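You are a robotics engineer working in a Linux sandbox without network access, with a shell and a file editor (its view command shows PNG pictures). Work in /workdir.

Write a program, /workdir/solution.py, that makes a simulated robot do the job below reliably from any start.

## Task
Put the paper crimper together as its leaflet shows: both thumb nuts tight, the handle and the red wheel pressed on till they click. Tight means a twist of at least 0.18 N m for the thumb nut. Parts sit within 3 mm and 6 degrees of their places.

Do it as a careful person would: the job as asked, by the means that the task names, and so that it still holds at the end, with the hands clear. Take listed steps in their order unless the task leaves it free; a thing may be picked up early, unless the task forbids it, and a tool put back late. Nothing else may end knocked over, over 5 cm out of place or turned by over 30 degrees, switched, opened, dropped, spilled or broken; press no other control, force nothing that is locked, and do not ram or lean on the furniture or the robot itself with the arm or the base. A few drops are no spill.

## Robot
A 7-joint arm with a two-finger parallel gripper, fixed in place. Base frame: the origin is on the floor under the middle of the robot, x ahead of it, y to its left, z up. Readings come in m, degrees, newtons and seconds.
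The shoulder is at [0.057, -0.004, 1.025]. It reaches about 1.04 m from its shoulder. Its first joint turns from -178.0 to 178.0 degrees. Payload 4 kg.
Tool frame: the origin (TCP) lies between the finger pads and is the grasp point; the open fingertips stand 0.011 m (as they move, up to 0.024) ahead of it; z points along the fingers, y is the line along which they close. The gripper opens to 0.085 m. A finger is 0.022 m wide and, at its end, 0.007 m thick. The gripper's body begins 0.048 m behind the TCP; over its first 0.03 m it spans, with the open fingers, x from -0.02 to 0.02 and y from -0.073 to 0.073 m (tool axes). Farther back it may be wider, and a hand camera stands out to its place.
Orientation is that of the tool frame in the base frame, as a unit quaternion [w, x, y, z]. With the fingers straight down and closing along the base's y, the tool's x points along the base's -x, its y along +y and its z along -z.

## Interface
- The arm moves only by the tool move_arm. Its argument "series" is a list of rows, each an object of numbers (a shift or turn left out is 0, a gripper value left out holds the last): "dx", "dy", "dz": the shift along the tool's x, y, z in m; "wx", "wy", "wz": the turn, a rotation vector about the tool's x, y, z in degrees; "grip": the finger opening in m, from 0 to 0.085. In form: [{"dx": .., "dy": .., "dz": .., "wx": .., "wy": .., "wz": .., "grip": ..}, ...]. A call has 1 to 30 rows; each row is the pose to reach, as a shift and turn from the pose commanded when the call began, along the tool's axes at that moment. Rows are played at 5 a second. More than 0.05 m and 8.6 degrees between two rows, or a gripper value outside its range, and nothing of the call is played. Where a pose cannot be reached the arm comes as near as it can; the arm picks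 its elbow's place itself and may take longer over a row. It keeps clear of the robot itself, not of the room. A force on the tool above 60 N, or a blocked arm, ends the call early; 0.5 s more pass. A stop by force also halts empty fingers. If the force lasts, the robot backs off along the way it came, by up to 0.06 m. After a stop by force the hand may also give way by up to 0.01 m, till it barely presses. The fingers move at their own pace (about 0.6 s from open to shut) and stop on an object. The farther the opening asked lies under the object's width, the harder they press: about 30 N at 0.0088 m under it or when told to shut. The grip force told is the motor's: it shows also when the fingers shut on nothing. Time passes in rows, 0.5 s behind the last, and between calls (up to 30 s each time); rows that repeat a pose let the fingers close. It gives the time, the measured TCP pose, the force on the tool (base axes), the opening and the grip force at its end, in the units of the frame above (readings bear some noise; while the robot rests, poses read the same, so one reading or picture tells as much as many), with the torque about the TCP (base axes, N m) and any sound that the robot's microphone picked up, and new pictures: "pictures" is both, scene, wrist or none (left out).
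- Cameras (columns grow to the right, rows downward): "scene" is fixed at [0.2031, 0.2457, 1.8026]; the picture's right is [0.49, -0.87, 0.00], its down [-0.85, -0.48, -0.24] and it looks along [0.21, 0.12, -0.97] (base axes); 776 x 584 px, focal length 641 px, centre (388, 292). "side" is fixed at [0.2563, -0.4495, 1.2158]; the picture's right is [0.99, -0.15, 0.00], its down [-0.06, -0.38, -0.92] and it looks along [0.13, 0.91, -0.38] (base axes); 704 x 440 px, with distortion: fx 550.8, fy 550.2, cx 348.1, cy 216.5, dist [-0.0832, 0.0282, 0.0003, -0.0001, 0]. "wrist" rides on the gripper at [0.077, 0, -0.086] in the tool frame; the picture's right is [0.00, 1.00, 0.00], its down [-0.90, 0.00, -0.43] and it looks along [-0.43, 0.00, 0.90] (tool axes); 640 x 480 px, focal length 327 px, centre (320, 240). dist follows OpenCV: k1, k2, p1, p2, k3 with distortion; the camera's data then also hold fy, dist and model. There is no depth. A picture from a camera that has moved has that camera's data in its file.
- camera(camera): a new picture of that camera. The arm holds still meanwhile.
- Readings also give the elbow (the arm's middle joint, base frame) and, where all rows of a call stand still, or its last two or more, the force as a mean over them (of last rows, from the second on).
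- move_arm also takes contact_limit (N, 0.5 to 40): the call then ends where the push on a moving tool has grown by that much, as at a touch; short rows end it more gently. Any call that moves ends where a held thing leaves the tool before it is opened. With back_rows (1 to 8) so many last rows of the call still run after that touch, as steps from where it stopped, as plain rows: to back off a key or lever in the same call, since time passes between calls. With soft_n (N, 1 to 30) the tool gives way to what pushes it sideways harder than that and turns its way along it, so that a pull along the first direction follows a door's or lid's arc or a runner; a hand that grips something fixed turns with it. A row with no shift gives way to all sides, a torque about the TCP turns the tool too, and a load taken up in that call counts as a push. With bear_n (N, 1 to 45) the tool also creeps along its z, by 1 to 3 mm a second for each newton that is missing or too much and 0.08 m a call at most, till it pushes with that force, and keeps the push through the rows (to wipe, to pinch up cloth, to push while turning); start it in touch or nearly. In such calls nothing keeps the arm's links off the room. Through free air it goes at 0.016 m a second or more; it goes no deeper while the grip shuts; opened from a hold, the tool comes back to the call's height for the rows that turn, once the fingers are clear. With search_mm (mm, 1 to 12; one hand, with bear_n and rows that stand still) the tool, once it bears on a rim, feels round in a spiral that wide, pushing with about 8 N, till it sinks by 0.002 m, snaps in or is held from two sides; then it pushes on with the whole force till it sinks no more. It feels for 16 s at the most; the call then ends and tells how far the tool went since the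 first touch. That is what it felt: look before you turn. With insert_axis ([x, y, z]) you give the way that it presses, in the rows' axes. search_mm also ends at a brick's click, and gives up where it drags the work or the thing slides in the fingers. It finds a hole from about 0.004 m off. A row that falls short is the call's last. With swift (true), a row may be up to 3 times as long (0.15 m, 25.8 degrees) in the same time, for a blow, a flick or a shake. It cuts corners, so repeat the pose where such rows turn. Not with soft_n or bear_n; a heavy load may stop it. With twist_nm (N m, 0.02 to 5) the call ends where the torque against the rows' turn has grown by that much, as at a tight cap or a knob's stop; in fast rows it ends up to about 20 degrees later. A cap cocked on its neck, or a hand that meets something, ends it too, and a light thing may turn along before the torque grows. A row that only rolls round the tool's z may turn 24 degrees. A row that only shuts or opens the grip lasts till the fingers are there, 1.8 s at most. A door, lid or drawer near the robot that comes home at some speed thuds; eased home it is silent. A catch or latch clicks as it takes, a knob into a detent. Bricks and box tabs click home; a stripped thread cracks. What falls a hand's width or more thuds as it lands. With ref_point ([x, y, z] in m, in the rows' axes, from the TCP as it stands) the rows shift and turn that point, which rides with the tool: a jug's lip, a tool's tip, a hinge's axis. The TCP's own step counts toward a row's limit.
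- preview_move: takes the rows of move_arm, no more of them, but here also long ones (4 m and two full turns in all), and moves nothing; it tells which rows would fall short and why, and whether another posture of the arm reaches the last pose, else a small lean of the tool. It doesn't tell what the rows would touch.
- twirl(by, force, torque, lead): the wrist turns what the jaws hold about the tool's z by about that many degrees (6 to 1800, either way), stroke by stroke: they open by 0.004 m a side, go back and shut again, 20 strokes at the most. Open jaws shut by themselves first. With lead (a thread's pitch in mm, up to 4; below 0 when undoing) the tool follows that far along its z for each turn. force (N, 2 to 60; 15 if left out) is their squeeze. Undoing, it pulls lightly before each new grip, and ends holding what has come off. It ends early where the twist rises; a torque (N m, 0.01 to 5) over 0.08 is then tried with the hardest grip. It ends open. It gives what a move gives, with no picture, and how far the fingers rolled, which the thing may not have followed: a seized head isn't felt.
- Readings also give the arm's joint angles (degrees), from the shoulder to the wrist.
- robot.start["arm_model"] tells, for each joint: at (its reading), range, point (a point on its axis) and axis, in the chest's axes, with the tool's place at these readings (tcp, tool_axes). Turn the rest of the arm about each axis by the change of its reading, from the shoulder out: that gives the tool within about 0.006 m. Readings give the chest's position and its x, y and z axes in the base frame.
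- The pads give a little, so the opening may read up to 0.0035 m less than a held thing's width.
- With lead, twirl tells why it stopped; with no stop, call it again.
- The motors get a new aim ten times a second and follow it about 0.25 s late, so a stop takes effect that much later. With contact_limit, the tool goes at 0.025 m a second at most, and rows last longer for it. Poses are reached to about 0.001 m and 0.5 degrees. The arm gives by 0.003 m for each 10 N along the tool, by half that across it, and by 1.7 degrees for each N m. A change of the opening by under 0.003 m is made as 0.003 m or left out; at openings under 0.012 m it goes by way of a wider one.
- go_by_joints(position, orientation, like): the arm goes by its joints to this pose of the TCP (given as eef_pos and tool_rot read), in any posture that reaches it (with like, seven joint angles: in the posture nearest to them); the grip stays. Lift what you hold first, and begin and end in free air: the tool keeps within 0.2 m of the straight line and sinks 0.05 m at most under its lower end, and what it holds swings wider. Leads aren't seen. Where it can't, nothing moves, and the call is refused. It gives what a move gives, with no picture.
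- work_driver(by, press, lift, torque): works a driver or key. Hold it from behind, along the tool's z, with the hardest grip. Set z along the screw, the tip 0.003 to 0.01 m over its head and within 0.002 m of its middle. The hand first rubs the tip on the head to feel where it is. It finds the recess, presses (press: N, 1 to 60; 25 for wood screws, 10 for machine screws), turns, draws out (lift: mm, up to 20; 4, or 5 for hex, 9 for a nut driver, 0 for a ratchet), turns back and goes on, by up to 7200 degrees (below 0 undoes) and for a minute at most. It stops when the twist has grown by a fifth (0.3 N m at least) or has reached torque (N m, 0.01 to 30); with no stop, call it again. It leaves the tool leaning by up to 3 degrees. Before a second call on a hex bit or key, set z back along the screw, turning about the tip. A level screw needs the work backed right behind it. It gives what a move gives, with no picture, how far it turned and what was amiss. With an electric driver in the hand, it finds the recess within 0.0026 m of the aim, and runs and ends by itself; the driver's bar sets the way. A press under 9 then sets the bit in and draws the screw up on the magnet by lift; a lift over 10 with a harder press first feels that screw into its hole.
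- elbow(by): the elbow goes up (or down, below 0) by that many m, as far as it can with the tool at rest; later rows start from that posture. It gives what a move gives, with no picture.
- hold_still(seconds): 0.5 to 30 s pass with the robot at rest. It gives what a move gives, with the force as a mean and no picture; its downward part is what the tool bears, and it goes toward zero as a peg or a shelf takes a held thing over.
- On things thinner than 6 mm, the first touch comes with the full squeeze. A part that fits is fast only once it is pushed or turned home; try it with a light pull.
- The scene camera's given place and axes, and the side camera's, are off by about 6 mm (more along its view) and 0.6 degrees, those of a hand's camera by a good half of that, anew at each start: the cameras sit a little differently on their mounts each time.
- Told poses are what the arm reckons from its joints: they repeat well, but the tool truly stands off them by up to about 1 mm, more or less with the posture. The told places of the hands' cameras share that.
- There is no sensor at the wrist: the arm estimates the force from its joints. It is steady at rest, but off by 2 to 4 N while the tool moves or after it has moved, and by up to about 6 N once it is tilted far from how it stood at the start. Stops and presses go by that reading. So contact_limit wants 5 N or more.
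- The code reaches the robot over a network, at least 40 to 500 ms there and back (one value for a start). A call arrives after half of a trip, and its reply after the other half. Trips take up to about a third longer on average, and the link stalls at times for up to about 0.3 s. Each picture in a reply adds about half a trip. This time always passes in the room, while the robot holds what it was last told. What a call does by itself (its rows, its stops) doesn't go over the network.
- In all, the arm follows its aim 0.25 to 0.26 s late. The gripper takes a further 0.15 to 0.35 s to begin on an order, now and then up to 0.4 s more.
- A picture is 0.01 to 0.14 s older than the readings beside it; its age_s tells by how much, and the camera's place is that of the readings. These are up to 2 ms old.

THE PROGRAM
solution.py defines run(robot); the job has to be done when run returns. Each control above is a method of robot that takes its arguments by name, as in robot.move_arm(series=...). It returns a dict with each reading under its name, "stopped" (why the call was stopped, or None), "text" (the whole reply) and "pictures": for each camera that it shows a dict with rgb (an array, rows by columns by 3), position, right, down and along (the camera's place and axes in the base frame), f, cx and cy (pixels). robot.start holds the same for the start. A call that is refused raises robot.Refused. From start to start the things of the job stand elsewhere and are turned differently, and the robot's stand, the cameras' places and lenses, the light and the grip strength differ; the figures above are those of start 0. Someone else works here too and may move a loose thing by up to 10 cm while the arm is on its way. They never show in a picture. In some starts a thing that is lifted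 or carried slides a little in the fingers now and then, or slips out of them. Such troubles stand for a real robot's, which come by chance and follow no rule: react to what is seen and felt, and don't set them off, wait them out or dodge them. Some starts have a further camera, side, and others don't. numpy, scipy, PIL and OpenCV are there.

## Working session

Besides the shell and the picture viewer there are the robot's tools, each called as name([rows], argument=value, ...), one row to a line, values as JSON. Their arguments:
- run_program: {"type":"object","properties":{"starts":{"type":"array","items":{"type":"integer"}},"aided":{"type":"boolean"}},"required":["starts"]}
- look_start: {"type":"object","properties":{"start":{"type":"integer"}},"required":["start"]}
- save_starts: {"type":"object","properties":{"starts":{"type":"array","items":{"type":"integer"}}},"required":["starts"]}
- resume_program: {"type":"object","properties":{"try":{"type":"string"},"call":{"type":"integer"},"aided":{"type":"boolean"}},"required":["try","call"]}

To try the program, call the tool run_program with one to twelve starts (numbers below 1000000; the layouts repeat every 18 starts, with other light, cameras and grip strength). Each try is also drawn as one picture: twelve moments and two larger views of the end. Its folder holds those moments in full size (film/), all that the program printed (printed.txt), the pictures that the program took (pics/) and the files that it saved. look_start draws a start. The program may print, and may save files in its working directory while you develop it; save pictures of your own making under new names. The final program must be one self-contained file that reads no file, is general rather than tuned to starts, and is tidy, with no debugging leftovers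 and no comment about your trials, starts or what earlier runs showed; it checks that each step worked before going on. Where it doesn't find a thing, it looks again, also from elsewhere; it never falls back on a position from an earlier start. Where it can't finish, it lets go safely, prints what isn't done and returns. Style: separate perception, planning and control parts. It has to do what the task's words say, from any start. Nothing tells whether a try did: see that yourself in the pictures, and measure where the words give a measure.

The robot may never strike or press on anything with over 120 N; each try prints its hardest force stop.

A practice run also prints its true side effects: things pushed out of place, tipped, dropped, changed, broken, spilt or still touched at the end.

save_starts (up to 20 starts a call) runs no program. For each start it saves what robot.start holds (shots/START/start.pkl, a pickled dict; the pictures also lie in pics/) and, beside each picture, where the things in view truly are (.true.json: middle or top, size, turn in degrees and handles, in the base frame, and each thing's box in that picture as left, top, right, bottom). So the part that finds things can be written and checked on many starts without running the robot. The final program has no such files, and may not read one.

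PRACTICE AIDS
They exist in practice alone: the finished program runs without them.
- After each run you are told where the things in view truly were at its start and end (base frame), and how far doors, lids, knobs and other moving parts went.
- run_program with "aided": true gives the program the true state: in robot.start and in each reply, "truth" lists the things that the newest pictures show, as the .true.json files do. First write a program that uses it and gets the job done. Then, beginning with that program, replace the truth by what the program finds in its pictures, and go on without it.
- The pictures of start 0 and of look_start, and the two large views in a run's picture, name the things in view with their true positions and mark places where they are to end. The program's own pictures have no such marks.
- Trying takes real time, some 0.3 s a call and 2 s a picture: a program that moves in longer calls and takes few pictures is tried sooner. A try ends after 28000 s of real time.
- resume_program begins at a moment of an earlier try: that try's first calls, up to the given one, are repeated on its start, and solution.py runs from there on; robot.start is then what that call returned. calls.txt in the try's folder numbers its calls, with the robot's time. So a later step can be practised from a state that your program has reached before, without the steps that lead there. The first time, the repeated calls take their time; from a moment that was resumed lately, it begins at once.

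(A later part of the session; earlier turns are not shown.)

```bash
cd /workdir; cat p/3_perception.py
```

```text
# ======================================================================================================================
# Perception
# ======================================================================================================================

class View:
    """A picture with its camera. For the wrist camera it also knows the tool's pose and the fingers' gap."""

    def __init__(self, picture, mount=None, gap=None):
        rgb = picture["rgb"]
        self.f, self.middle = picture["f"], np.array([picture["cx"], picture["cy"]]) - 0.5
        if picture.get("dist") is not None:
            lens = np.array([[self.f, 0, self.middle[0]], [0, picture.get("fy", self.f), self.middle[1]], [0, 0, 1]])
            pinhole = lens.copy()
            pinhole[1, 1] = self.f
            rgb = cv2.undistort(rgb, lens, np.array(picture["dist"], float), None, pinhole)
        self.image = cv2.GaussianBlur(rgb.astype(np.float32), (0, 0), 0.6)
        self.size = np.array(rgb.shape[1::-1])
        axes = np.array([picture["right"], picture["down"], picture["along"]]).T
        self.camera = Pose(picture["position"], Rotation.from_matrix(axes).as_matrix())
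        self.tool, self.hand, self.layers = None, [], {}
        if mount is not None:
            self.tool = self.camera @ CAMERA_MOUNT.inv()
            self.camera = self.tool @ mount
            self.hand = [(shape, self.tool) for shape in hand_shapes(round(gap / MM))[:2]]

    def project(self, points):
        q = self.camera.inv() @ points
        return q[..., :2] / np.maximum(q[..., 2:], 1e-3) * self.f + self.middle

    def frames(self, points, border=6):
        """Which of the points fall inside the picture."""
        pixels = self.project(points)
        ahead = (points - self.camera.p) @ self.camera.R[:, 2] > 0.04
        return ahead & (pixels > border).all(-1) & (pixels < self.size - border).all(-1)

    def sees(self, points, others=()):
        """Which of the points are in the picture and hidden neither by the hand nor by the other things."""
        seen = self.frames(points)
        for shape, pose in self.hand + [(thing.kind.shape, thing.pose) for thing in others]:
            if seen.any() and self.may_hide(shape, pose, points):
                local = pose.inv()
                seen[seen] = ~shape.hides(local @ self.camera.p, local @ points[seen])
        return seen

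    def may_hide(self, shape, pose, points):
        sight, to_shape = unit(points - self.camera.p), pose @ shape.centre - self.camera.p
        return np.linalg.norm(np.cross(sight, to_shape), axis=1).min() < shape.radius

    def pixel_size(self, point):
        return float((point - self.camera.p) @ self.camera.R[:, 2]) / self.f

    def layer(self, name):
        """A map of how much each pixel has a colour (0 to 1), or the picture's structure tensor."""
        if not self.layers:
            self.layers = colour_layers(self.image)
            gx, gy = (cv2.Sobel(self.image, cv2.CV_32F, *order, scale=1 / 8) for order in ((1, 0), (0, 1)))
            self.layers["tensor"] = np.dstack([(gx * gx).sum(2), 2 * (gx * gy).sum(2), (gy * gy).sum(2)])
            self.layers["clear"] = np.ones(self.image.shape[:2], np.float32)
            for shape, pose in self.hand:
                self.layers["clear"] *= 1 - cv2.dilate(self.silhouette(shape, pose), np.ones((7, 7)))
        return self.layers[name]

    def silhouette(self, shape, pose):
        mask = np.zeros(self.image.shape[:2], np.uint8)
        for solid in shape.solids:
            pixels = np.clip(self.project(pose @ solid.corners), -4000, 4000)
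            cv2.fillConvexPoly(mask, cv2.convexHull(np.round(pixels * 16).astype(np.int32)), 1, shift=4)
        return mask


def sample(layer, pixels):
    pixels = np.atleast_3d(pixels.astype(np.float32)) if pixels.ndim == 3 else pixels[None].astype(np.float32)
    return cv2.remap(layer, pixels, None, cv2.INTER_LINEAR)


def colour_layers(image):
    """Rates each pixel for each of the kit's colours, by chroma and by brightness against the bench and trays."""
    r, g, b = np.moveaxis(np.log(image + 8), 2, 0)
    redness, blueness, bright = r - g, b - g, image.max(2)
    blue = ramp(blueness, 0.1, 0.17) * ramp(-redness, -0.05, 0.03)
    plain = (1 - ramp(np.abs(blueness), 0.12, 0.2)) * (1 - ramp(np.abs(redness), 0.16, 0.24))
    ground = (bright > 80) & (bright < 235) & (redness < -0.02) & ((plain > 0.5) | (blue > 0.5))
    light = bright / (np.median(bright[ground]) if ground.sum() > 500 else 160)
    grain = np.sqrt(np.maximum(cv2.blur(light * light, (5, 5)) - cv2.blur(light, (5, 5)) ** 2, 0))
    grey = plain * ramp(light, 0.35, 0.5)
    glare = np.maximum(ramp(light, 1.15, 1.35), ramp(image[..., 1], 205, 230)) * (1 - blue)
    layers = {"blue": blue * ramp(light, 0.25, 0.35),
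              "teal": ramp(-redness, 0.15, 0.26) * ramp(-blueness, -0.15, -0.08) * ramp(blueness, -0.4, -0.3),
              "gold": np.maximum(ramp(-blueness, 0.15, 0.4) * ramp(-redness, -0.7, -0.5), 0.7 * glare),
              "red": ramp(redness, 0.3, 0.55) * ramp(blueness, -0.4, -0.25),
              "black": ramp(-light, -0.9, -0.4) * ramp(-blueness, -0.3, -0.2) * ramp(blueness, -0.4, -0.25)
              * (1 - ramp(np.abs(redness), 0.2, 0.3)),
              "white": grey * (0.5 + 0.5 * ramp(light, 1.08, 1.22)),
              "steel": plain * (0.5 + 0.5 * ramp(grain, 0.04, 0.1))}
    return {name: layer.astype(np.float32) for name, layer in layers.items()}


class Outline:
    """The edge points of a shape at a pose that a view shows, with their pixels and outward normals there."""

    def __init__(self, shape, pose, view, others=()):
        eye = pose.inv() @ view.camera.p
        points, tangents, outward, silhouette = shape.outline(eye)
        self.facing = len(points)
        seen = view.frames(pose @ points) if shape is OPEN_PADS.shape else view.sees(pose @ points, others)
        points, tangents, outward = points[seen], tangents[seen], outward[seen]
        beyond = eye + (points + 1.2 * MM * outward - eye) * 3
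        self.outer = silhouette[seen] & ~shape.hides(eye, beyond)
        self.points = pose @ points
        self.pixels = view.project(self.points)
        along = unit(view.project(pose @ (points + 1e-4 * tangents)) - self.pixels)
        normals = along[:, ::-1] * (1, -1)
        outwards = view.project(pose @ (points + 1e-4 * outward)) - self.pixels
        self.normals = normals * np.where((normals * outwards).sum(1) < 0, -1, 1)[:, None]

    def __len__(self):
        return len(self.points)

    @property
    def scant(self):
        return len(self) < max(20, 0.15 * self.facing) or self.outer.sum() < 8

    def weights(self):
        """Weights that sum to one and favour the rarer directions, so that a long thing's ends count too."""
        bins = (np.arctan2(self.normals[:, 1], self.normals[:, 0]) % np.pi * 12 / np.pi).astype(int) % 12
        crowd = ndimage.convolve1d(np.bincount(bins, minlength=12), [1, 2, 3, 2, 1], mode="wrap")
        weights = (1 + self.outer) / (crowd[bins] + 0.1 * crowd.max()) ** 0.8
        return weights / weights.sum()

    def match(self, view, reach):
        """For each point, how many pixels outward the picture's edge lies, and how far it is to be trusted."""
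        steps = np.arange(-reach - 1, reach + 1.01, 0.5)
        ray = self.pixels[:, None] + steps[:, None] * self.normals[:, None]
        along = (self.normals[:, ::-1] * (1, -1))[:, None]
        profile = sum(sample(view.image, ray + k * along) for k in (-1.2, 0, 1.2)) / 3
        slope, steps = np.linalg.norm(profile[:, 2:] - profile[:, :-2], axis=2), steps[1:-1]
        inner = slope[:, 1:-1]
        peaks = inner * (inner >= slope[:, :-2]) * (inner > slope[:, 2:]) * np.exp(-0.8 * (steps[1:-1] / reach) ** 2)
        rows, best = np.arange(len(self)), peaks.argmax(1) + 1
        before, peak, after = (slope[rows, best + k] for k in (-1, 0, 1))
        offsets = steps[best] + np.clip(0.25 * (before - after) / np.minimum(before - 2 * peak + after, -1e-6), -1, 1)
        return offsets, ramp(peak, 3, 13) * (peaks.max(1) > 0)

    def support(self, view):
        """For each point, how well the picture bears it out, from 0 to 1."""
        offsets, trust = self.match(view, 2)
        slack = max(1, 0.5 * MM / view.pixel_size(self.points.mean(0)))
        return np.sqrt(trust) * ramp(-np.abs(offsets), -1.6 * slack, -0.7 * slack)

    def jacobian(self, view, origin):
        """How far each point moves outward, in pixels, for a nudge of the shape about an origin."""
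        q = view.camera.inv() @ self.points
        slopes = np.c_[self.normals, -(self.normals * q[:, :2]).sum(1) / q[:, 2]] * (view.f / q[:, 2:])
        slopes = slopes @ view.camera.R.T
        return np.c_[slopes, np.cross(self.points - origin, slopes)]


def stiffness(shift_mm, turn_degrees, axes=LEVEL, pivot=(0, 0, 0)):
    """The weight of a belief about a pose that is good to so many mm and degrees along the given axes, at a pivot
    that lies so far from the pose's origin."""
    weight = np.zeros((6, 6))
    weight[:3, :3] = axes @ np.diag((np.array(shift_mm, float) * MM) ** -2) @ axes.T
    weight[3:, 3:] = axes @ np.diag(np.radians(turn_degrees) ** -2) @ axes.T
    lever = np.eye(6)
    lever[:3, 3:] = np.cross(np.eye(3), pivot).T
    return lever.T @ weight @ lever


def robust_step(groups, weight, offset, reach):
    """The step that best meets groups of edge equations (jacobian, offsets, trust) and a belief that it is -offset."""
    step = np.zeros(len(offset))
    for _ in range(6):
        normal, pull = weight.copy(), -weight @ offset
        for jacobian, offsets, trust in groups:
            w = trust / (1 + ((offsets - jacobian @ step) / max(0.6, reach / 4)) ** 2) ** 2
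            w *= 4 * min(1, 100 / len(w))
            normal += (jacobian * w[:, None]).T @ jacobian
            pull += (jacobian * w[:, None]).T @ offsets
        step = np.linalg.solve(normal, pull)
    return step


def fit(shape, start, views, belief, others=(), reaches=(4, 3, 2, 2), prior=None):
    """Moves a shape from a pose till its edges lie on those in the views. belief ties it to the prior pose.
    The silhouette may lie a fraction of a pixel too far out or in, all round."""
    pose, prior, weight = start, prior or start, block_diag(belief, 0.4 ** -2)
    for reach in reaches:
        outlines = [(Outline(shape, pose, view, others), view) for view in views]
        groups = [(np.c_[o.jacobian(view, pose.p), o.outer], *o.match(view, reach)) for o, view in outlines if len(o) > 10]
        pose = pose.nudged(robust_step(groups, weight, np.r_[pose.offset_from(prior), 0], reach)[:6])
    return pose


def rate(kind, pose, view, others=()):
    """How well a view bears out a thing at a pose, from 0 to 1: by its edges and by its colour."""
    outline = Outline(kind.shape, pose, view, others)
    if outline.scant:
        return 0.0
    inset = max(1.5, 1.5 * MM / view.pixel_size(pose.p))
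    pixels, normals = outline.pixels[outline.outer], outline.normals[outline.outer]
    inside = np.maximum(*(sample(view.layer(kind.colour), pixels - k * inset * normals) for k in (1, 2))).mean()
    return float(outline.weights() @ outline.support(view) * ramp(inside, 0.05, 0.5))


def rate_all(kind, pose, views, others):
    return float(np.mean([rate(kind, pose, view, others) for view in views]))


def credit(thing, views, others):
    """A thing that was searched for, rated by several views; one that is mostly hidden in them counts for less."""
    outlines = [Outline(thing.kind.shape, thing.pose, view, others) for view in views]
    shown = np.mean([len(outline) / max(outline.facing, 1) for outline in outlines])
    return Thing(thing.kind, thing.pose, rate_all(thing.kind, thing.pose, views, others) * ramp(shown, 0.1, 0.6), thing.views)


def evidence(kind, pose, views, others):
    """How many more of a thing's edge points the views bear out than chance would."""
    outlines = [(Outline(kind.shape, pose, view, others), view) for view in views]
    return sum((outline.support(view) - 0.35).sum() for outline, view in outlines if not outline.scant)


def right_way_round(kind, pose, views, others):
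    """The pose or its lookalike, whichever the views show more of; in doubt, the one that is the right way up."""
    poses = [pose] if kind.lookalike is None else [pose, pose @ kind.lookalike]
    return max(poses, key=lambda p: evidence(kind, p, views, others) + 4 * p.R[2, 2] * (kind.axis is None))


def best_shift(kind, pose, view, shifts, others=()):
    """Of the shifts of a thing from a pose, the one that suits the view best: its score and the shifted pose."""
    outline = Outline(kind.shape, pose, view, others)
    if outline.scant:
        return -1.0, pose
    some = slice(None, None, 1 + len(outline) // 200)
    normals, outer, weights = outline.normals[some], outline.outer[some], outline.weights()[some]
    pixels = view.project(outline.points[some] + shifts[:, None])
    squares = np.c_[normals[:, 0] ** 2, normals.prod(1), normals[:, 1] ** 2]
    slope = np.sqrt(np.maximum((sample(view.layer("tensor"), pixels) * squares).sum(2), 0))
    score = np.average(slope / (slope + 6), axis=1, weights=weights)
    if outer.any():
        colour, inset = view.layer(kind.colour), max(2, 1.5 * MM / view.pixel_size(pose.p))
        inside, outside = (sample(colour, pixels[:, outer] + k * inset * normals[outer]) for k in (-1, 1))
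        score += 0.7 * np.average(inside - outside, axis=1, weights=weights[outer])
    return float(score.max()), pose.shifted(shifts[score.argmax()])


def grid(a, b, step):
    """Shifts on a square grid that reaches as far as two vectors do, to either side."""
    along, across = (np.arange(-n, n + 1)[:, None] * step * unit(v) for v in (a, b) for n in [int(np.linalg.norm(v) / step)])
    return (along[:, None] + across).reshape(-1, 3)


def plan_view(view, layer, height, middle, radius, cell):
    """A layer as it would look from straight above if all lay at one height, and which of its cells are seen."""
    steps = np.arange(-int(radius / cell), int(radius / cell) + 1) * cell
    points = np.dstack([*np.meshgrid(middle[0] + steps, middle[1] + steps), np.full((len(steps),) * 2, height)])
    pixels = np.clip(view.project(points), -10, 4000)
    return points, sample(view.layer(layer), pixels), sample(view.layer("clear"), pixels) * view.frames(points, 1)


@lru_cache(maxsize=None)
def footprints(kind, rest_index, cell):
    """For each yaw, a resting thing's footprint and a band round it, as masks that sum to one."""
    half = int((kind.shape.radius + 12 * MM) / cell) + 2
    band = np.ones((2 * int(max(3 * MM, 0.07 * kind.shape.radius) / cell + 1) + 1,) * 2, np.uint8)
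    prints, rest = [], kind.rests[rest_index]
    for yaw in kind.yaws(rest, 6 if kind.long else 15):
        pose = kind.resting(rest, yaw, np.zeros(3), 0)
        inside = np.zeros((2 * half + 1,) * 2, np.uint8)
        for solid in kind.shape.solids:
< truncated lines 271-450 >
...d to the open pads in them. Gives both, and how well the views bear them out."""
    belief = block_diag(stiffness((30, 30, 0.3), (0.1, 0.1, 10)), stiffness((5, 5, 5), (0.6, 0.6, 0.6)) / slack ** 2)
    frame_prior, mount_prior = Pose(np.r_[frame.p[:2], BENCH], turn(Z, frame.yaw)), mount
    for reach in (9, 7, 5, 4, 3, 3, 2, 2):
        groups = []
        for view in views:
            view.camera = view.tool @ mount
            for kind, pose in ((FRAME, frame), (OPEN_PADS, view.tool)):
                outline = Outline(kind.shape, pose, view, others)
                if not outline.scant:
                    jacobian = np.c_[outline.jacobian(view, frame.p) * (kind is FRAME),
                                     -outline.jacobian(view, view.camera.p) @ block_diag(view.tool.R, view.tool.R)]
                    groups.append((jacobian, *outline.match(view, reach if kind is FRAME else min(reach, 3))))
        step = robust_step(groups, belief, np.r_[frame.offset_from(frame_prior), mount.offset_from(mount_prior)], reach)
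        frame, mount = frame.nudged(step[:6]), mount.nudged(step[6:])
    return frame, mount, np.median([rate(FRAME, frame, view, others) for view in views])


def measure_frame(near, mount, views, seated):
    """The frame's pose, the camera's place on the hand and their quality, from views of the frame near a pose.
    A camera's place that has been measured before is kept."""
    mount, slack = (mount_by_pads(views), 1) if mount is CAMERA_MOUNT else (mount, 0.01)
    for view in views:
        view.camera = view.tool @ mount
    starts = [frame_near(near, view, seated) for view in views[:3]] + [near]
    fits = [calibrate(start, mount, slack, views, [Thing(seat.kind, start @ seat.pose) for seat in seated]) for start in starts]
    frame, mount, quality = max(fits, key=lambda fitted: fitted[2])
    for view in views:
        view.camera = view.tool @ mount
    return frame, mount, quality


class Load:
    """A part in the fingers, with its pose in the tool frame. The wrist camera follows how it slides from there."""

    def __init__(self, thing, grasp, width, view, others):
        self.kind, self.grasp, self.width = thing.kind, grasp, width
        pose, grip = view.tool.inv() @ thing.pose, grasp.grip
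        closing = pose.R @ grip.closing
        R = swing(closing, Y * np.sign(closing[1])) @ pose.R
        squared = Pose((pose @ grip.centre) * (1, 0, 1) - R @ grip.centre, R)
        self.pose, _ = self.measure(view, squared, (1, 0.15, 0.2), (0.3, 0.7, 0.3), others)
        self.image, self.quality = self.measure(view, self.pose, (2, 0.3, 2), (0.7, 3, 0.7), others)
        self.taken = self.image.inv() @ self.pose

    def measure(self, view, start, shift_mm, turn_degrees, others):
        """The pose, in the tool frame, that fits a view best near a start, and how well it does."""
        start = view.tool @ start
        belief = stiffness(shift_mm, turn_degrees, view.tool.R, start.R @ self.grasp.grip.centre)
        pose = fit(self.kind.shape, start, [view], belief, others, (6, 4, 3, 2, 2))
        return view.tool.inv() @ self.kind.nearest_twin(pose, start), rate(self.kind, pose, view, others)

    def slides(self, view, others):
        """The likeliest poses that it may have slid and swung to between the pads."""
        shifts = (grid(0.016 * X, 0.012 * Z, 0.7 * MM) + 0.004 * Z) @ view.tool.R.T
        pivot = Pose(self.image @ self.grasp.grip.centre)
        swung = [view.tool @ pivot @ Pose(R=turn(Y, angle)) @ pivot.inv() @ self.image for angle in range(-44, 45, 4)]
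        tried = sorted((best_shift(self.kind, pose, view, shifts, others) for pose in swung), key=lambda t: -t[0])
        return [view.tool.inv() @ pose for _, pose in tried[:4]]

    def track(self, view, others):
        """Follows it in a view, if another pose suits that clearly better; tells whether it was seen well."""
        still = rate(self.kind, view.tool @ self.image, view, others)
        starts = [self.image] + (self.slides(view, others) if still < 0.75 * self.quality else [])
        image, quality = max((self.measure(view, start, (2, 0.3, 2), (0.7, 4, 0.7), others) for start in starts),
                             key=lambda fitted: fitted[1] - 10 * self.kind.misfit(fitted[0], self.image))
        slid = quality > max(still + 0.15 + 10 * self.kind.misfit(image, self.image), 0.8 * self.quality)
        log("load", self.kind.name, (self.pose @ self.grasp.grip.centre - self.grasp.hand.inv() @ self.grasp.grip.centre) * 1e3, "SLID" if slid else "slide", (image @ self.grasp.grip.centre - self.image @ self.grasp.grip.centre) * 1e3, np.degrees(image.offset_from(self.image)[3:]), "q", np.array([self.quality, still, quality]))
        if slid:
            self.image, self.pose = image, image @ self.taken
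        return slid or still > 0.5 * self.quality


class Scene:
    """What is known to be where, the tool poses at which parts have been gripped, and the sightings that came to
    nothing."""

    def __init__(self):
        self.frame, self.anchor, self.trays, self.loose, self.seated = None, None, [], [], []
        self.gripped, self.doubted = [], []

    def mounted(self):
        return [Thing(seat.kind, self.frame.pose @ seat.pose) for seat in self.seated]

    def things(self, but=None):
        return [thing for thing in [self.frame] + self.trays + self.loose + self.mounted() if thing is not but]

    def leaflet(self):
        return Thing(LEAFLET, self.frame.pose @ LEAFLET_STAND)

    def tray_spots(self):
        """Where to look for the trays: where they have been seen, or else beside the frame."""
        seen = [tray.pose.p for tray in self.trays if tray.quality > 0.4]
        return seen if len(seen) == len(TRAYS) else self.frame.pose @ TRAY_SPOTS

    def to_mount(self, kind):
        return sum(seat.kind is kind and seat not in self.seated for seat in SEATS)

    def missing(self, kind, least=0):
        return self.to_mount(kind) > sum(thing.kind is kind and thing.quality >= least for thing in self.loose)

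    def floors(self, kind, place):
        """The heights that a thing of a kind may rest on at a place, the likeliest first."""
        if (np.abs(self.frame.pose.inv() @ place)[:2] < FRAME.shape.solids[0].half[:2]).all():
            return [BENCH + FRAME.shape.solids[0].corners[:, 2].max(), BENCH]
        for tray in self.trays:
            inset = (tray.kind.shape.solids[0].half - np.abs(tray.pose.inv() @ place))[:2].min()
            if inset > -8 * MM:
                return [BENCH + TRAY_RIM] * (kind is BRIDGE) + [BENCH + TRAY_FLOOR] + [BENCH] * int(inset < 8 * MM)
        return [BENCH] + [BENCH + TRAY_FLOOR] * (len(self.trays) < len(TRAYS))

    def fits_in(self, thing):
        """Whether a thing has room beside the frame, what is mounted on it, and the leaflet."""
        return not any(overlap(thing, other, MM if other.kind is thing.kind else -MM)
                       for other in [self.frame, self.leaflet()] + self.mounted())

    def is_new(self, thing):
        return self.fits_in(thing) and not any(overlap(thing, other) for other in self.loose if other.kind is thing.kind)

    def search(self, kind, view, middle, radius, count, rests):
        fixed = [self.frame, self.leaflet()] + self.mounted()
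        return list(filter(self.fits_in, find(kind, view, middle, radius, partial(self.floors, kind), fixed, count, rests)))

    def note(self, thing):
        """Enters a loose thing in place of those that it overlaps; of each kind only the best seen are kept."""
        kept = sorted([other for other in self.loose if not overlap(thing, other)] + [thing], key=lambda t: -t.quality)
        self.loose = []
        for other in kept:
            if self.missing(other.kind):
                self.loose.append(other)

    def restock(self, sights):
        """Finds the trays and the loose parts anew, in views of spots: first one of each tray, then others for what
        is still missing. The trays face as the frame does. Of two things in one place, a long one is the likelier.
        A part that lies in an unusual way is kept where a view still shows it."""
        pairs = [[(tray, merit(tray, view, [self.frame])) for kind, (view, spot) in zip(kinds, sights)
                  for tray in find(kind, view, spot, 0.14, on_bench, [self.frame], least=0.25)]
                 for kinds in itertools.permutations(TRAYS)]
        self.trays = [Thing(tray.kind, standing(tray.kind.nearest_twin(tray.pose, self.frame.pose)), tray.quality)
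                      for tray, _ in max(pairs, key=lambda pair: sum(score for _, score in pair))]
        earlier, self.loose = self.loose, []
        for index, (view, spot) in enumerate(sights):
            for kind in filter(self.to_mount if index < len(TRAYS) else self.missing, PARTS):
                for thing in self.search(kind, view, spot, 0.25, self.to_mount(kind), range(kind.usual)):
                    if all(thing.quality + 0.25 * kind.long > other.quality + 0.25 * other.kind.long
                           for other in self.loose if overlap(thing, other)):
                        self.note(thing)
        for thing in earlier:
            if self.is_new(thing) and max(rate(thing.kind, thing.pose, view, self.things()) for view, _ in sights) > 0.7:
                self.note(thing)

    def confirm(self, thing, view):
        """A loose thing as a close view shows it, or None when it isn't there."""
        self.loose.remove(thing)
        kind, others = thing.kind, self.things()
        found = list(filter(self.is_new, self.search(kind, view, thing.centre, 0.03, 2, range(len(kind.rests)))))
        seen = min(found, key=lambda t: np.linalg.norm(t.centre - thing.centre) - 0.05 * t.quality, default=None)
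        if thing.views:
            askew = fit_askew(kind, thing.pose, thing.views + [view], others)
            flat = rate_all(kind, seen.pose, askew.views, others) if seen else 0
            if rate(kind, askew.pose, view, others) > 0.4 and askew.quality > flat + 0.05:
                seen = askew
        else:
            pose = fit(kind.shape, thing.pose, [view], LYING, others, (8, 5, 3, 2))
            unmoved = Thing(kind, pose, rate(kind, pose, view, others))
            if unmoved.quality > max(0.75, seen.quality + 0.15 if seen else 0):
                seen = unmoved
        (self.loose if seen else self.doubted).append(seen or thing)
        return seen

    def strays(self, kind, views, middle):
        """Where two views suggest a lost part round a place, with its yaw: first where they show one lying flat, then
        the patches of its colour that no known part accounts for."""
        found = [credit(thing, views, self.things()) for view in views
                 for thing in filter(self.is_new, self.search(kind, view, middle, 0.22, 4, range(len(kind.rests))))]
        flat = [(thing.centre, thing.pose.yaw) for thing in sorted(found, key=lambda t: -t.quality) if thing.quality > 0.42]
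        alike = [thing for thing in self.loose + self.mounted() if thing.kind.colour == kind.colour]
        return flat[:2] + [(place, yaw) for place, yaw in patches(kind, views, middle, 0.18)
                           if (self.leaflet().pose.inv() @ place)[1] < 0.03
                           and all(t.kind.shape.distance(t.pose.inv() @ place[None])[0] > 5 * MM for t in alike)][:3]

    def identify(self, kind, views, place, yaw):
        """Enters the thing of a kind that two close views show at a place: as lying flat, unless they clearly
        show it askew. It counts for less where a thing has come to nothing before."""
        others, best = self.things(), Thing(kind, Pose(), 0.0)
        for view, rest in itertools.product(views, range(len(kind.rests))):
            for thing in filter(self.is_new, self.search(kind, view, place, 0.03, 2, [rest])):
                thing.pose = fit(kind.shape, thing.pose, views, LYING, others)
                best = max(best, credit(thing, views, others), key=lambda t: t.quality)
        log("flat", best.centre * 1e3, best.pose.yaw, best.pose.R[2], best.quality)
        if best.quality < 0.8:
            askew = credit(find_askew(kind, views, place, yaw, min(self.floors(kind, place)), others), views, others)
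            log("askew", askew.centre * 1e3, askew.pose.yaw, askew.pose.R[2], askew.quality)
            if askew.quality > best.quality + 0.08 and self.is_new(askew):
                best = askew
        if best.quality > 0.5:
            best.quality *= 0.85 ** sum(overlap(best, other) for other in self.doubted)
            self.note(best)

    def place_frame(self, pose):
        self.anchor = standing(pose)
        self.frame = Thing(FRAME, self.anchor)

    def track_frame(self, view, others=()):
        """Fits the frame anew to a close view; tells how well the view bears it out."""
        others = self.mounted() + list(others)
        belief = stiffness((1, 1, 0.5), (0.1, 0.1, 0.25))
        pose = fit(FRAME.shape, self.frame.pose, [view], belief, others, (5, 3, 2, 2), self.anchor)
        self.frame = Thing(FRAME, pose, rate(FRAME, pose, view, others))
        return self.frame.quality

    def aim(self):
        """The frame's pose to aim by: its latest fit, evened out with the survey's unless it has clearly moved."""
        step = self.frame.pose.offset_from(self.anchor)
        return self.anchor.nudged(0.4 * step) if np.linalg.norm(step[:3]) < 2 * MM else self.frame.pose

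    def at_seat(self, seat, views):
        """The part that views show at a seat or on its way into it."""
        kind, frame, others = seat.kind, self.frame.pose, self.things()
        shifts = -np.arange(0, seat.travel + 2 * MM, 0.7 * MM)[:, None] * (frame.R @ seat.way)
        starts = [frame @ seat.pose] + [best_shift(kind, frame @ seat.pose @ Pose(R=R), view, shifts, others)[1]
                                        for view in views for R in [LEVEL] + [turn(Z, 180)] * (kind is FLUTED)]
        belief = stiffness((0.7, 0.7, 2), (1.5, 1.5, 1.5), frame.R @ swing(Z, -seat.way))
        poses = [fit(kind.shape, start, views, belief, others) for start in starts]
        things = [Thing(kind, pose, rate_all(kind, pose, views, others), views) for pose in poses]
        return max(things, key=lambda thing: thing.quality + 0.1 * (thing is things[0]))

    def is_home(self, seat, thing):
        home = Thing(seat.kind, self.frame.pose @ seat.pose)
        return (thing.kind is seat.kind and np.linalg.norm(thing.centre - home.centre) < 2.7 * MM
                and seat.kind.nearest_twin(thing.pose, home.pose).distance(home.pose)[1] < 5)

    def in_guide(self, seat, thing):
        """Whether a part stands on its way into its seat, where the frame already guides it."""
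        place, way = self.frame.pose @ seat.pose, self.frame.pose.R @ seat.way
        back = np.clip((place @ seat.kind.shape.centre - thing.centre) @ way, 0, seat.travel - 2 * MM)
        return seat.kind.misfit(thing.pose, place.shifted(-back * way)) < 4 * MM
```

```bash
cd /workdir; sed -n 268,452p p/3_perception.py
```

```text
        pose = kind.resting(rest, yaw, np.zeros(3), 0)
        inside = np.zeros((2 * half + 1,) * 2, np.uint8)
        for solid in kind.shape.solids:
            corners = np.round(((pose @ solid.corners)[:, :2] / cell + half) * 16).astype(np.int32)
            cv2.fillConvexPoly(inside, cv2.convexHull(corners), 1, shift=4)
        around = cv2.dilate(inside, band, iterations=2) - cv2.dilate(inside, band if band.size > 9 else None)
        prints.append((yaw, inside.astype(np.float32) / inside.sum(), around.astype(np.float32) / around.sum()))
    return prints


def likely_places(kind, rest_index, view, middle, radius, floor, count):
    """Places (with a yaw and a score) where a patch of the kind's colour has about its footprint."""
    cell = max(1.5 * MM, kind.shape.radius / 35)
    lying = Thing(kind, kind.resting(kind.rests[rest_index], 0, middle, floor))
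    height = floor + min(lying.centre[2] - floor, 0.012 if kind.name == FRAME.name else 0.02)
    points, colour, seen = plan_view(view, kind.colour, height, middle, radius + kind.shape.radius, cell)
    best, best_yaw = np.zeros_like(colour), np.zeros_like(colour)
    for yaw, inside, around in footprints(kind, rest_index, cell):
        share, within, band_share, outside = (cv2.filter2D(layer, -1, mask, borderType=cv2.BORDER_CONSTANT)
                                              for mask in (inside, around) for layer in (seen, colour * seen))
        score = (within / np.maximum(share, 0.7) - outside / np.maximum(band_share, 0.5))
        best_yaw[score > best] = yaw
        best = np.maximum(best, score)
    best[np.linalg.norm(points[..., :2] - middle[:2], axis=2) > radius] = 0
    places = []
    while len(places) < count and best.max() > 0.17:
        at = np.unravel_index(best.argmax(), best.shape)
        places.append((points[at], float(best_yaw[at]), float(best[at])))
        best[np.linalg.norm(points - points[at], axis=2) < min(0.7 * kind.shape.radius, 0.035)] = 0
    return places


LYING = stiffness((20, 20, 0.4), (0.15, 0.15, 20))


def merit(thing, view, others):
    """A thing's quality together with how well its colour stands out along its outline."""
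    return thing.quality + best_shift(thing.kind, thing.pose, view, np.zeros((1, 3)), others)[0]


def settle(kind, rest, place, yaw, floor, view, others):
    """Searches and fits a resting thing near a place. Gives its merit and the thing, or None."""
    pixel = view.pixel_size(place)
    yaws, reach = kind.yaws(rest, 10), max(7 * MM, 5 * pixel, 0.12 * kind.shape.radius)
    if kind.long:
        turns = (0, 90, 180, 270) if kind.shape.radius > 0.12 else (0, 180)
        yaws = [yaw + k + t for k in (-4, -2, 0, 2, 4) for t in turns if t <= yaws[-1]]
    shifts = grid(X * max(reach, 0.024 * kind.long), Y * reach, max(1.3 * pixel, 0.8 * MM))
    tried = [best_shift(kind, kind.resting(rest, y, place, floor), view, shifts @ turn(Z, y).T, others) for y in yaws]
    tried.sort(key=lambda t: -t[0])
    rivals = [tried[0]] + [t for t in tried if t[1].distance(tried[0][1])[1] > 45][:1]
    fitted = []
    for score, start in rivals:
        if score > 0.25:
            pose = right_way_round(kind, fit(kind.shape, start, [view], LYING, others, (4, 3, 2)), [view], others)
            thing = Thing(kind, pose, rate(kind, pose, view, others))
            fitted.append((merit(thing, view, others), thing))
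    return max(fitted, key=lambda f: f[0], default=(0, None))


def find(kind, view, middle, radius, floors, others=(), count=1, rests=(0,), least=0.45):
    """The things of a kind that a view shows round a place, lying in one of its rests (by number), best first.
    floors(place) gives the heights that a thing may lie on there."""
    found = []
    for index in rests:
        for place, yaw, _ in likely_places(kind, index, view, middle, radius, floors(middle)[0], count + 2):
            for floor in floors(place):
                score, thing = settle(kind, kind.rests[index], place, yaw, floor, view, others)
                if thing and thing.quality > least:
                    found.append((score - 0.1 * (index >= kind.usual), thing))
    kept = []
    for _, thing in sorted(found, key=lambda f: -f[0]):
        if not any(overlap(thing, other) for other in kept):
            kept.append(thing)
    return kept[:count]


def on_bench(_):
    return [BENCH]


def standing(pose):
    """A pose set level on the bench."""
    return Pose(np.r_[pose.p[:2], BENCH], turn(Z, pose.yaw))


def patches(kind, views, middle, radius):
    """Patches of a kind's colour and size that two views show at any height: places and yaws, best first."""
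    cell, found = max(1.5 * MM, kind.shape.radius / 35), []
    for view, floor in itertools.product(views, (BENCH, BENCH + 0.06)):
        for place, yaw, _ in likely_places(kind, 0, view, middle, radius, floor, 5):
            _, inside, around = next(print_ for print_ in footprints(kind, 0, cell) if print_[0] == yaw)
            ray = (place - view.camera.p) / (place[2] - view.camera.p[2])
            places = place + (np.arange(BENCH + 0.007, BENCH + 0.135, 0.003)[:, None] - place[2]) * ray
            scores = np.min([colour_share(kind, other, places, inside, cell) - colour_share(kind, other, places, around, cell)
                             for other in views], axis=0)
            found.append((scores.max(), places[scores.argmax()], yaw))
    kept = []
    for score, place, yaw in sorted(found, key=lambda f: -f[0]):
        if score > 0.12 and all(np.linalg.norm(place - other) > 0.02 for other, _ in kept):
            kept.append((place, yaw))
    return kept


def colour_share(kind, view, places, mask, cell):
    """How much of a mask, laid level round each of the places, has the kind's colour in a view."""
    cells = (np.argwhere(mask > 0)[:, ::-1] - len(mask) // 2) * cell
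    pixels = view.project(places[:, None] + np.c_[cells, np.zeros(len(cells))])
    return sample(view.layer(kind.colour), np.clip(pixels, -10, 4000)).mean(1)


ASKEW = stiffness((20, 20, 20), (15, 15, 15))
TILTS = [[LEVEL]] + [[turn(out, angle) for out, _ in ring(X, Y, count)] for angle, count in ((14, 6), (28, 8), (42, 10))]


def fit_askew(kind, start, views, others):
    """Fits a thing that may lie any way to several views."""
    pose = right_way_round(kind, fit(kind.shape, start, views, ASKEW, others, (6, 5, 4, 3, 2, 2)), views, others)
    return Thing(kind, pose, rate_all(kind, pose, views, others), views)


def find_askew(kind, views, place, yaw, floor, others):
    """The thing of a kind that two close views show at a place above a floor, however it lies there."""
    yaws = [yaw + k + t for k in (-10, -5, 0, 5, 10) for t in (0, 180)[:3 - len(kind.flips)]] if kind.long else None
    shifts = grid(X * max(0.011, 0.25 * kind.shape.radius), Y * 0.011, 1.1 * MM) @ turn(Z, yaw).T
    best = Thing(kind, Pose(), 0.0)
    for tilts in TILTS:
        attitudes = [tilt @ turn(Z, y) @ rest for tilt in tilts for rest in kind.rests for y in yaws or kind.yaws(rest, 12)]
        for view, other in (views, views[::-1]):
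            tried = [best_shift(kind, Pose(place - R @ kind.shape.centre, R), view, shifts, others) for R in attitudes]
            along = np.arange(-0.025, 0.025, MM)[:, None] * unit(place - view.camera.p)
            tried = [(score + again, pose) for score, start in sorted(tried, key=lambda t: -t[0])[:20]
                     for again, pose in [best_shift(kind, start, other, along, others)]]
            things = [fit_askew(kind, pose, views, others) for _, pose in sorted(tried, key=lambda t: -t[0])[:4]]
            best = max([best] + [thing for thing in things if thing.foot > floor - 2.5 * MM], key=lambda t: t.quality)
        if best.quality > 0.8:
            break
    return best


def overlap(a, b, margin=1.5 * MM):
    """Whether two things would fill the same space."""
    if np.linalg.norm(a.centre - b.centre) > a.kind.shape.radius + b.kind.shape.radius:
        return False
    small, large = sorted((a, b), key=lambda thing: thing.kind.shape.radius)
    points = (large.pose.inv() @ small.pose) @ small.kind.shape.skin(4 * MM)
    return np.mean(large.kind.shape.distance(points) < margin) > 0.25


def find_frame(view, middle, radius, seated):
    """The frame with its seated parts, known by its teal base and turned so that its red stripe is where the view
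    shows it."""
    for frame in find(assembly(len(seated)), view, middle, radius, on_bench, count=2, least=0.3):
        for flip in (LEVEL, turn(Z, 180)):
            pose = frame.pose @ Pose(R=flip)
            stripe = pose @ (np.array([(x, y, 12) for x in range(-24, 25, 6) for y in (-70, -66)]) * MM)
            if sample(view.layer("red"), view.project(stripe)).mean() > 0.35:
                return pose
    return None


def frame_near(near, view, seated):
    """The pose, within a hand's breadth of another, at which a view shows the frame with its seated parts best."""
    kind, shifts = assembly(len(seated)), grid(0.105 * X, 0.105 * Y, 2.5 * MM)
    tried = [best_shift(kind, Pose(near.p, turn(Z, near.yaw + yaw)), view, shifts) for yaw in range(-30, 31, 3)]
    return max(tried, key=lambda t: t[0])[1]


def mount_by_pads(views):
    """The camera's place on the hand, by where views show the open pads."""
    fitted = []
    for view in views:
        axes = view.camera.R.T
        shifts = np.vstack([grid(0.012 * axes[0], 0.012 * axes[1], 0.6 * MM) + k * 3 * MM * axes[2] for k in range(-4, 5)])
        _, start = best_shift(OPEN_PADS, view.tool, view, shifts)
        pads = fit(OPEN_PADS.shape, start, [view], stiffness((5, 5, 5), (0.1, 0.1, 0.1)))
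        fitted.append((rate(OPEN_PADS, pads, view), pads.inv() @ view.camera))
    return max(fitted, key=lambda f: f[0])[1]


def calibrate(frame, mount, slack, views, others):
    """Fits the frame's pose and the camera's place on the hand together, to the frame's edges in views from
    several sides and to the open pads in them. Gives both, and how well the views bear them out."""
    belief = block_diag(stiffness((30, 30, 0.3), (0.1, 0.1, 10)), stiffness((5, 5, 5), (0.6, 0.6, 0.6)) / slack ** 2)
    frame_prior, mount_prior = Pose(np.r_[frame.p[:2], BENCH], turn(Z, frame.yaw)), mount
```

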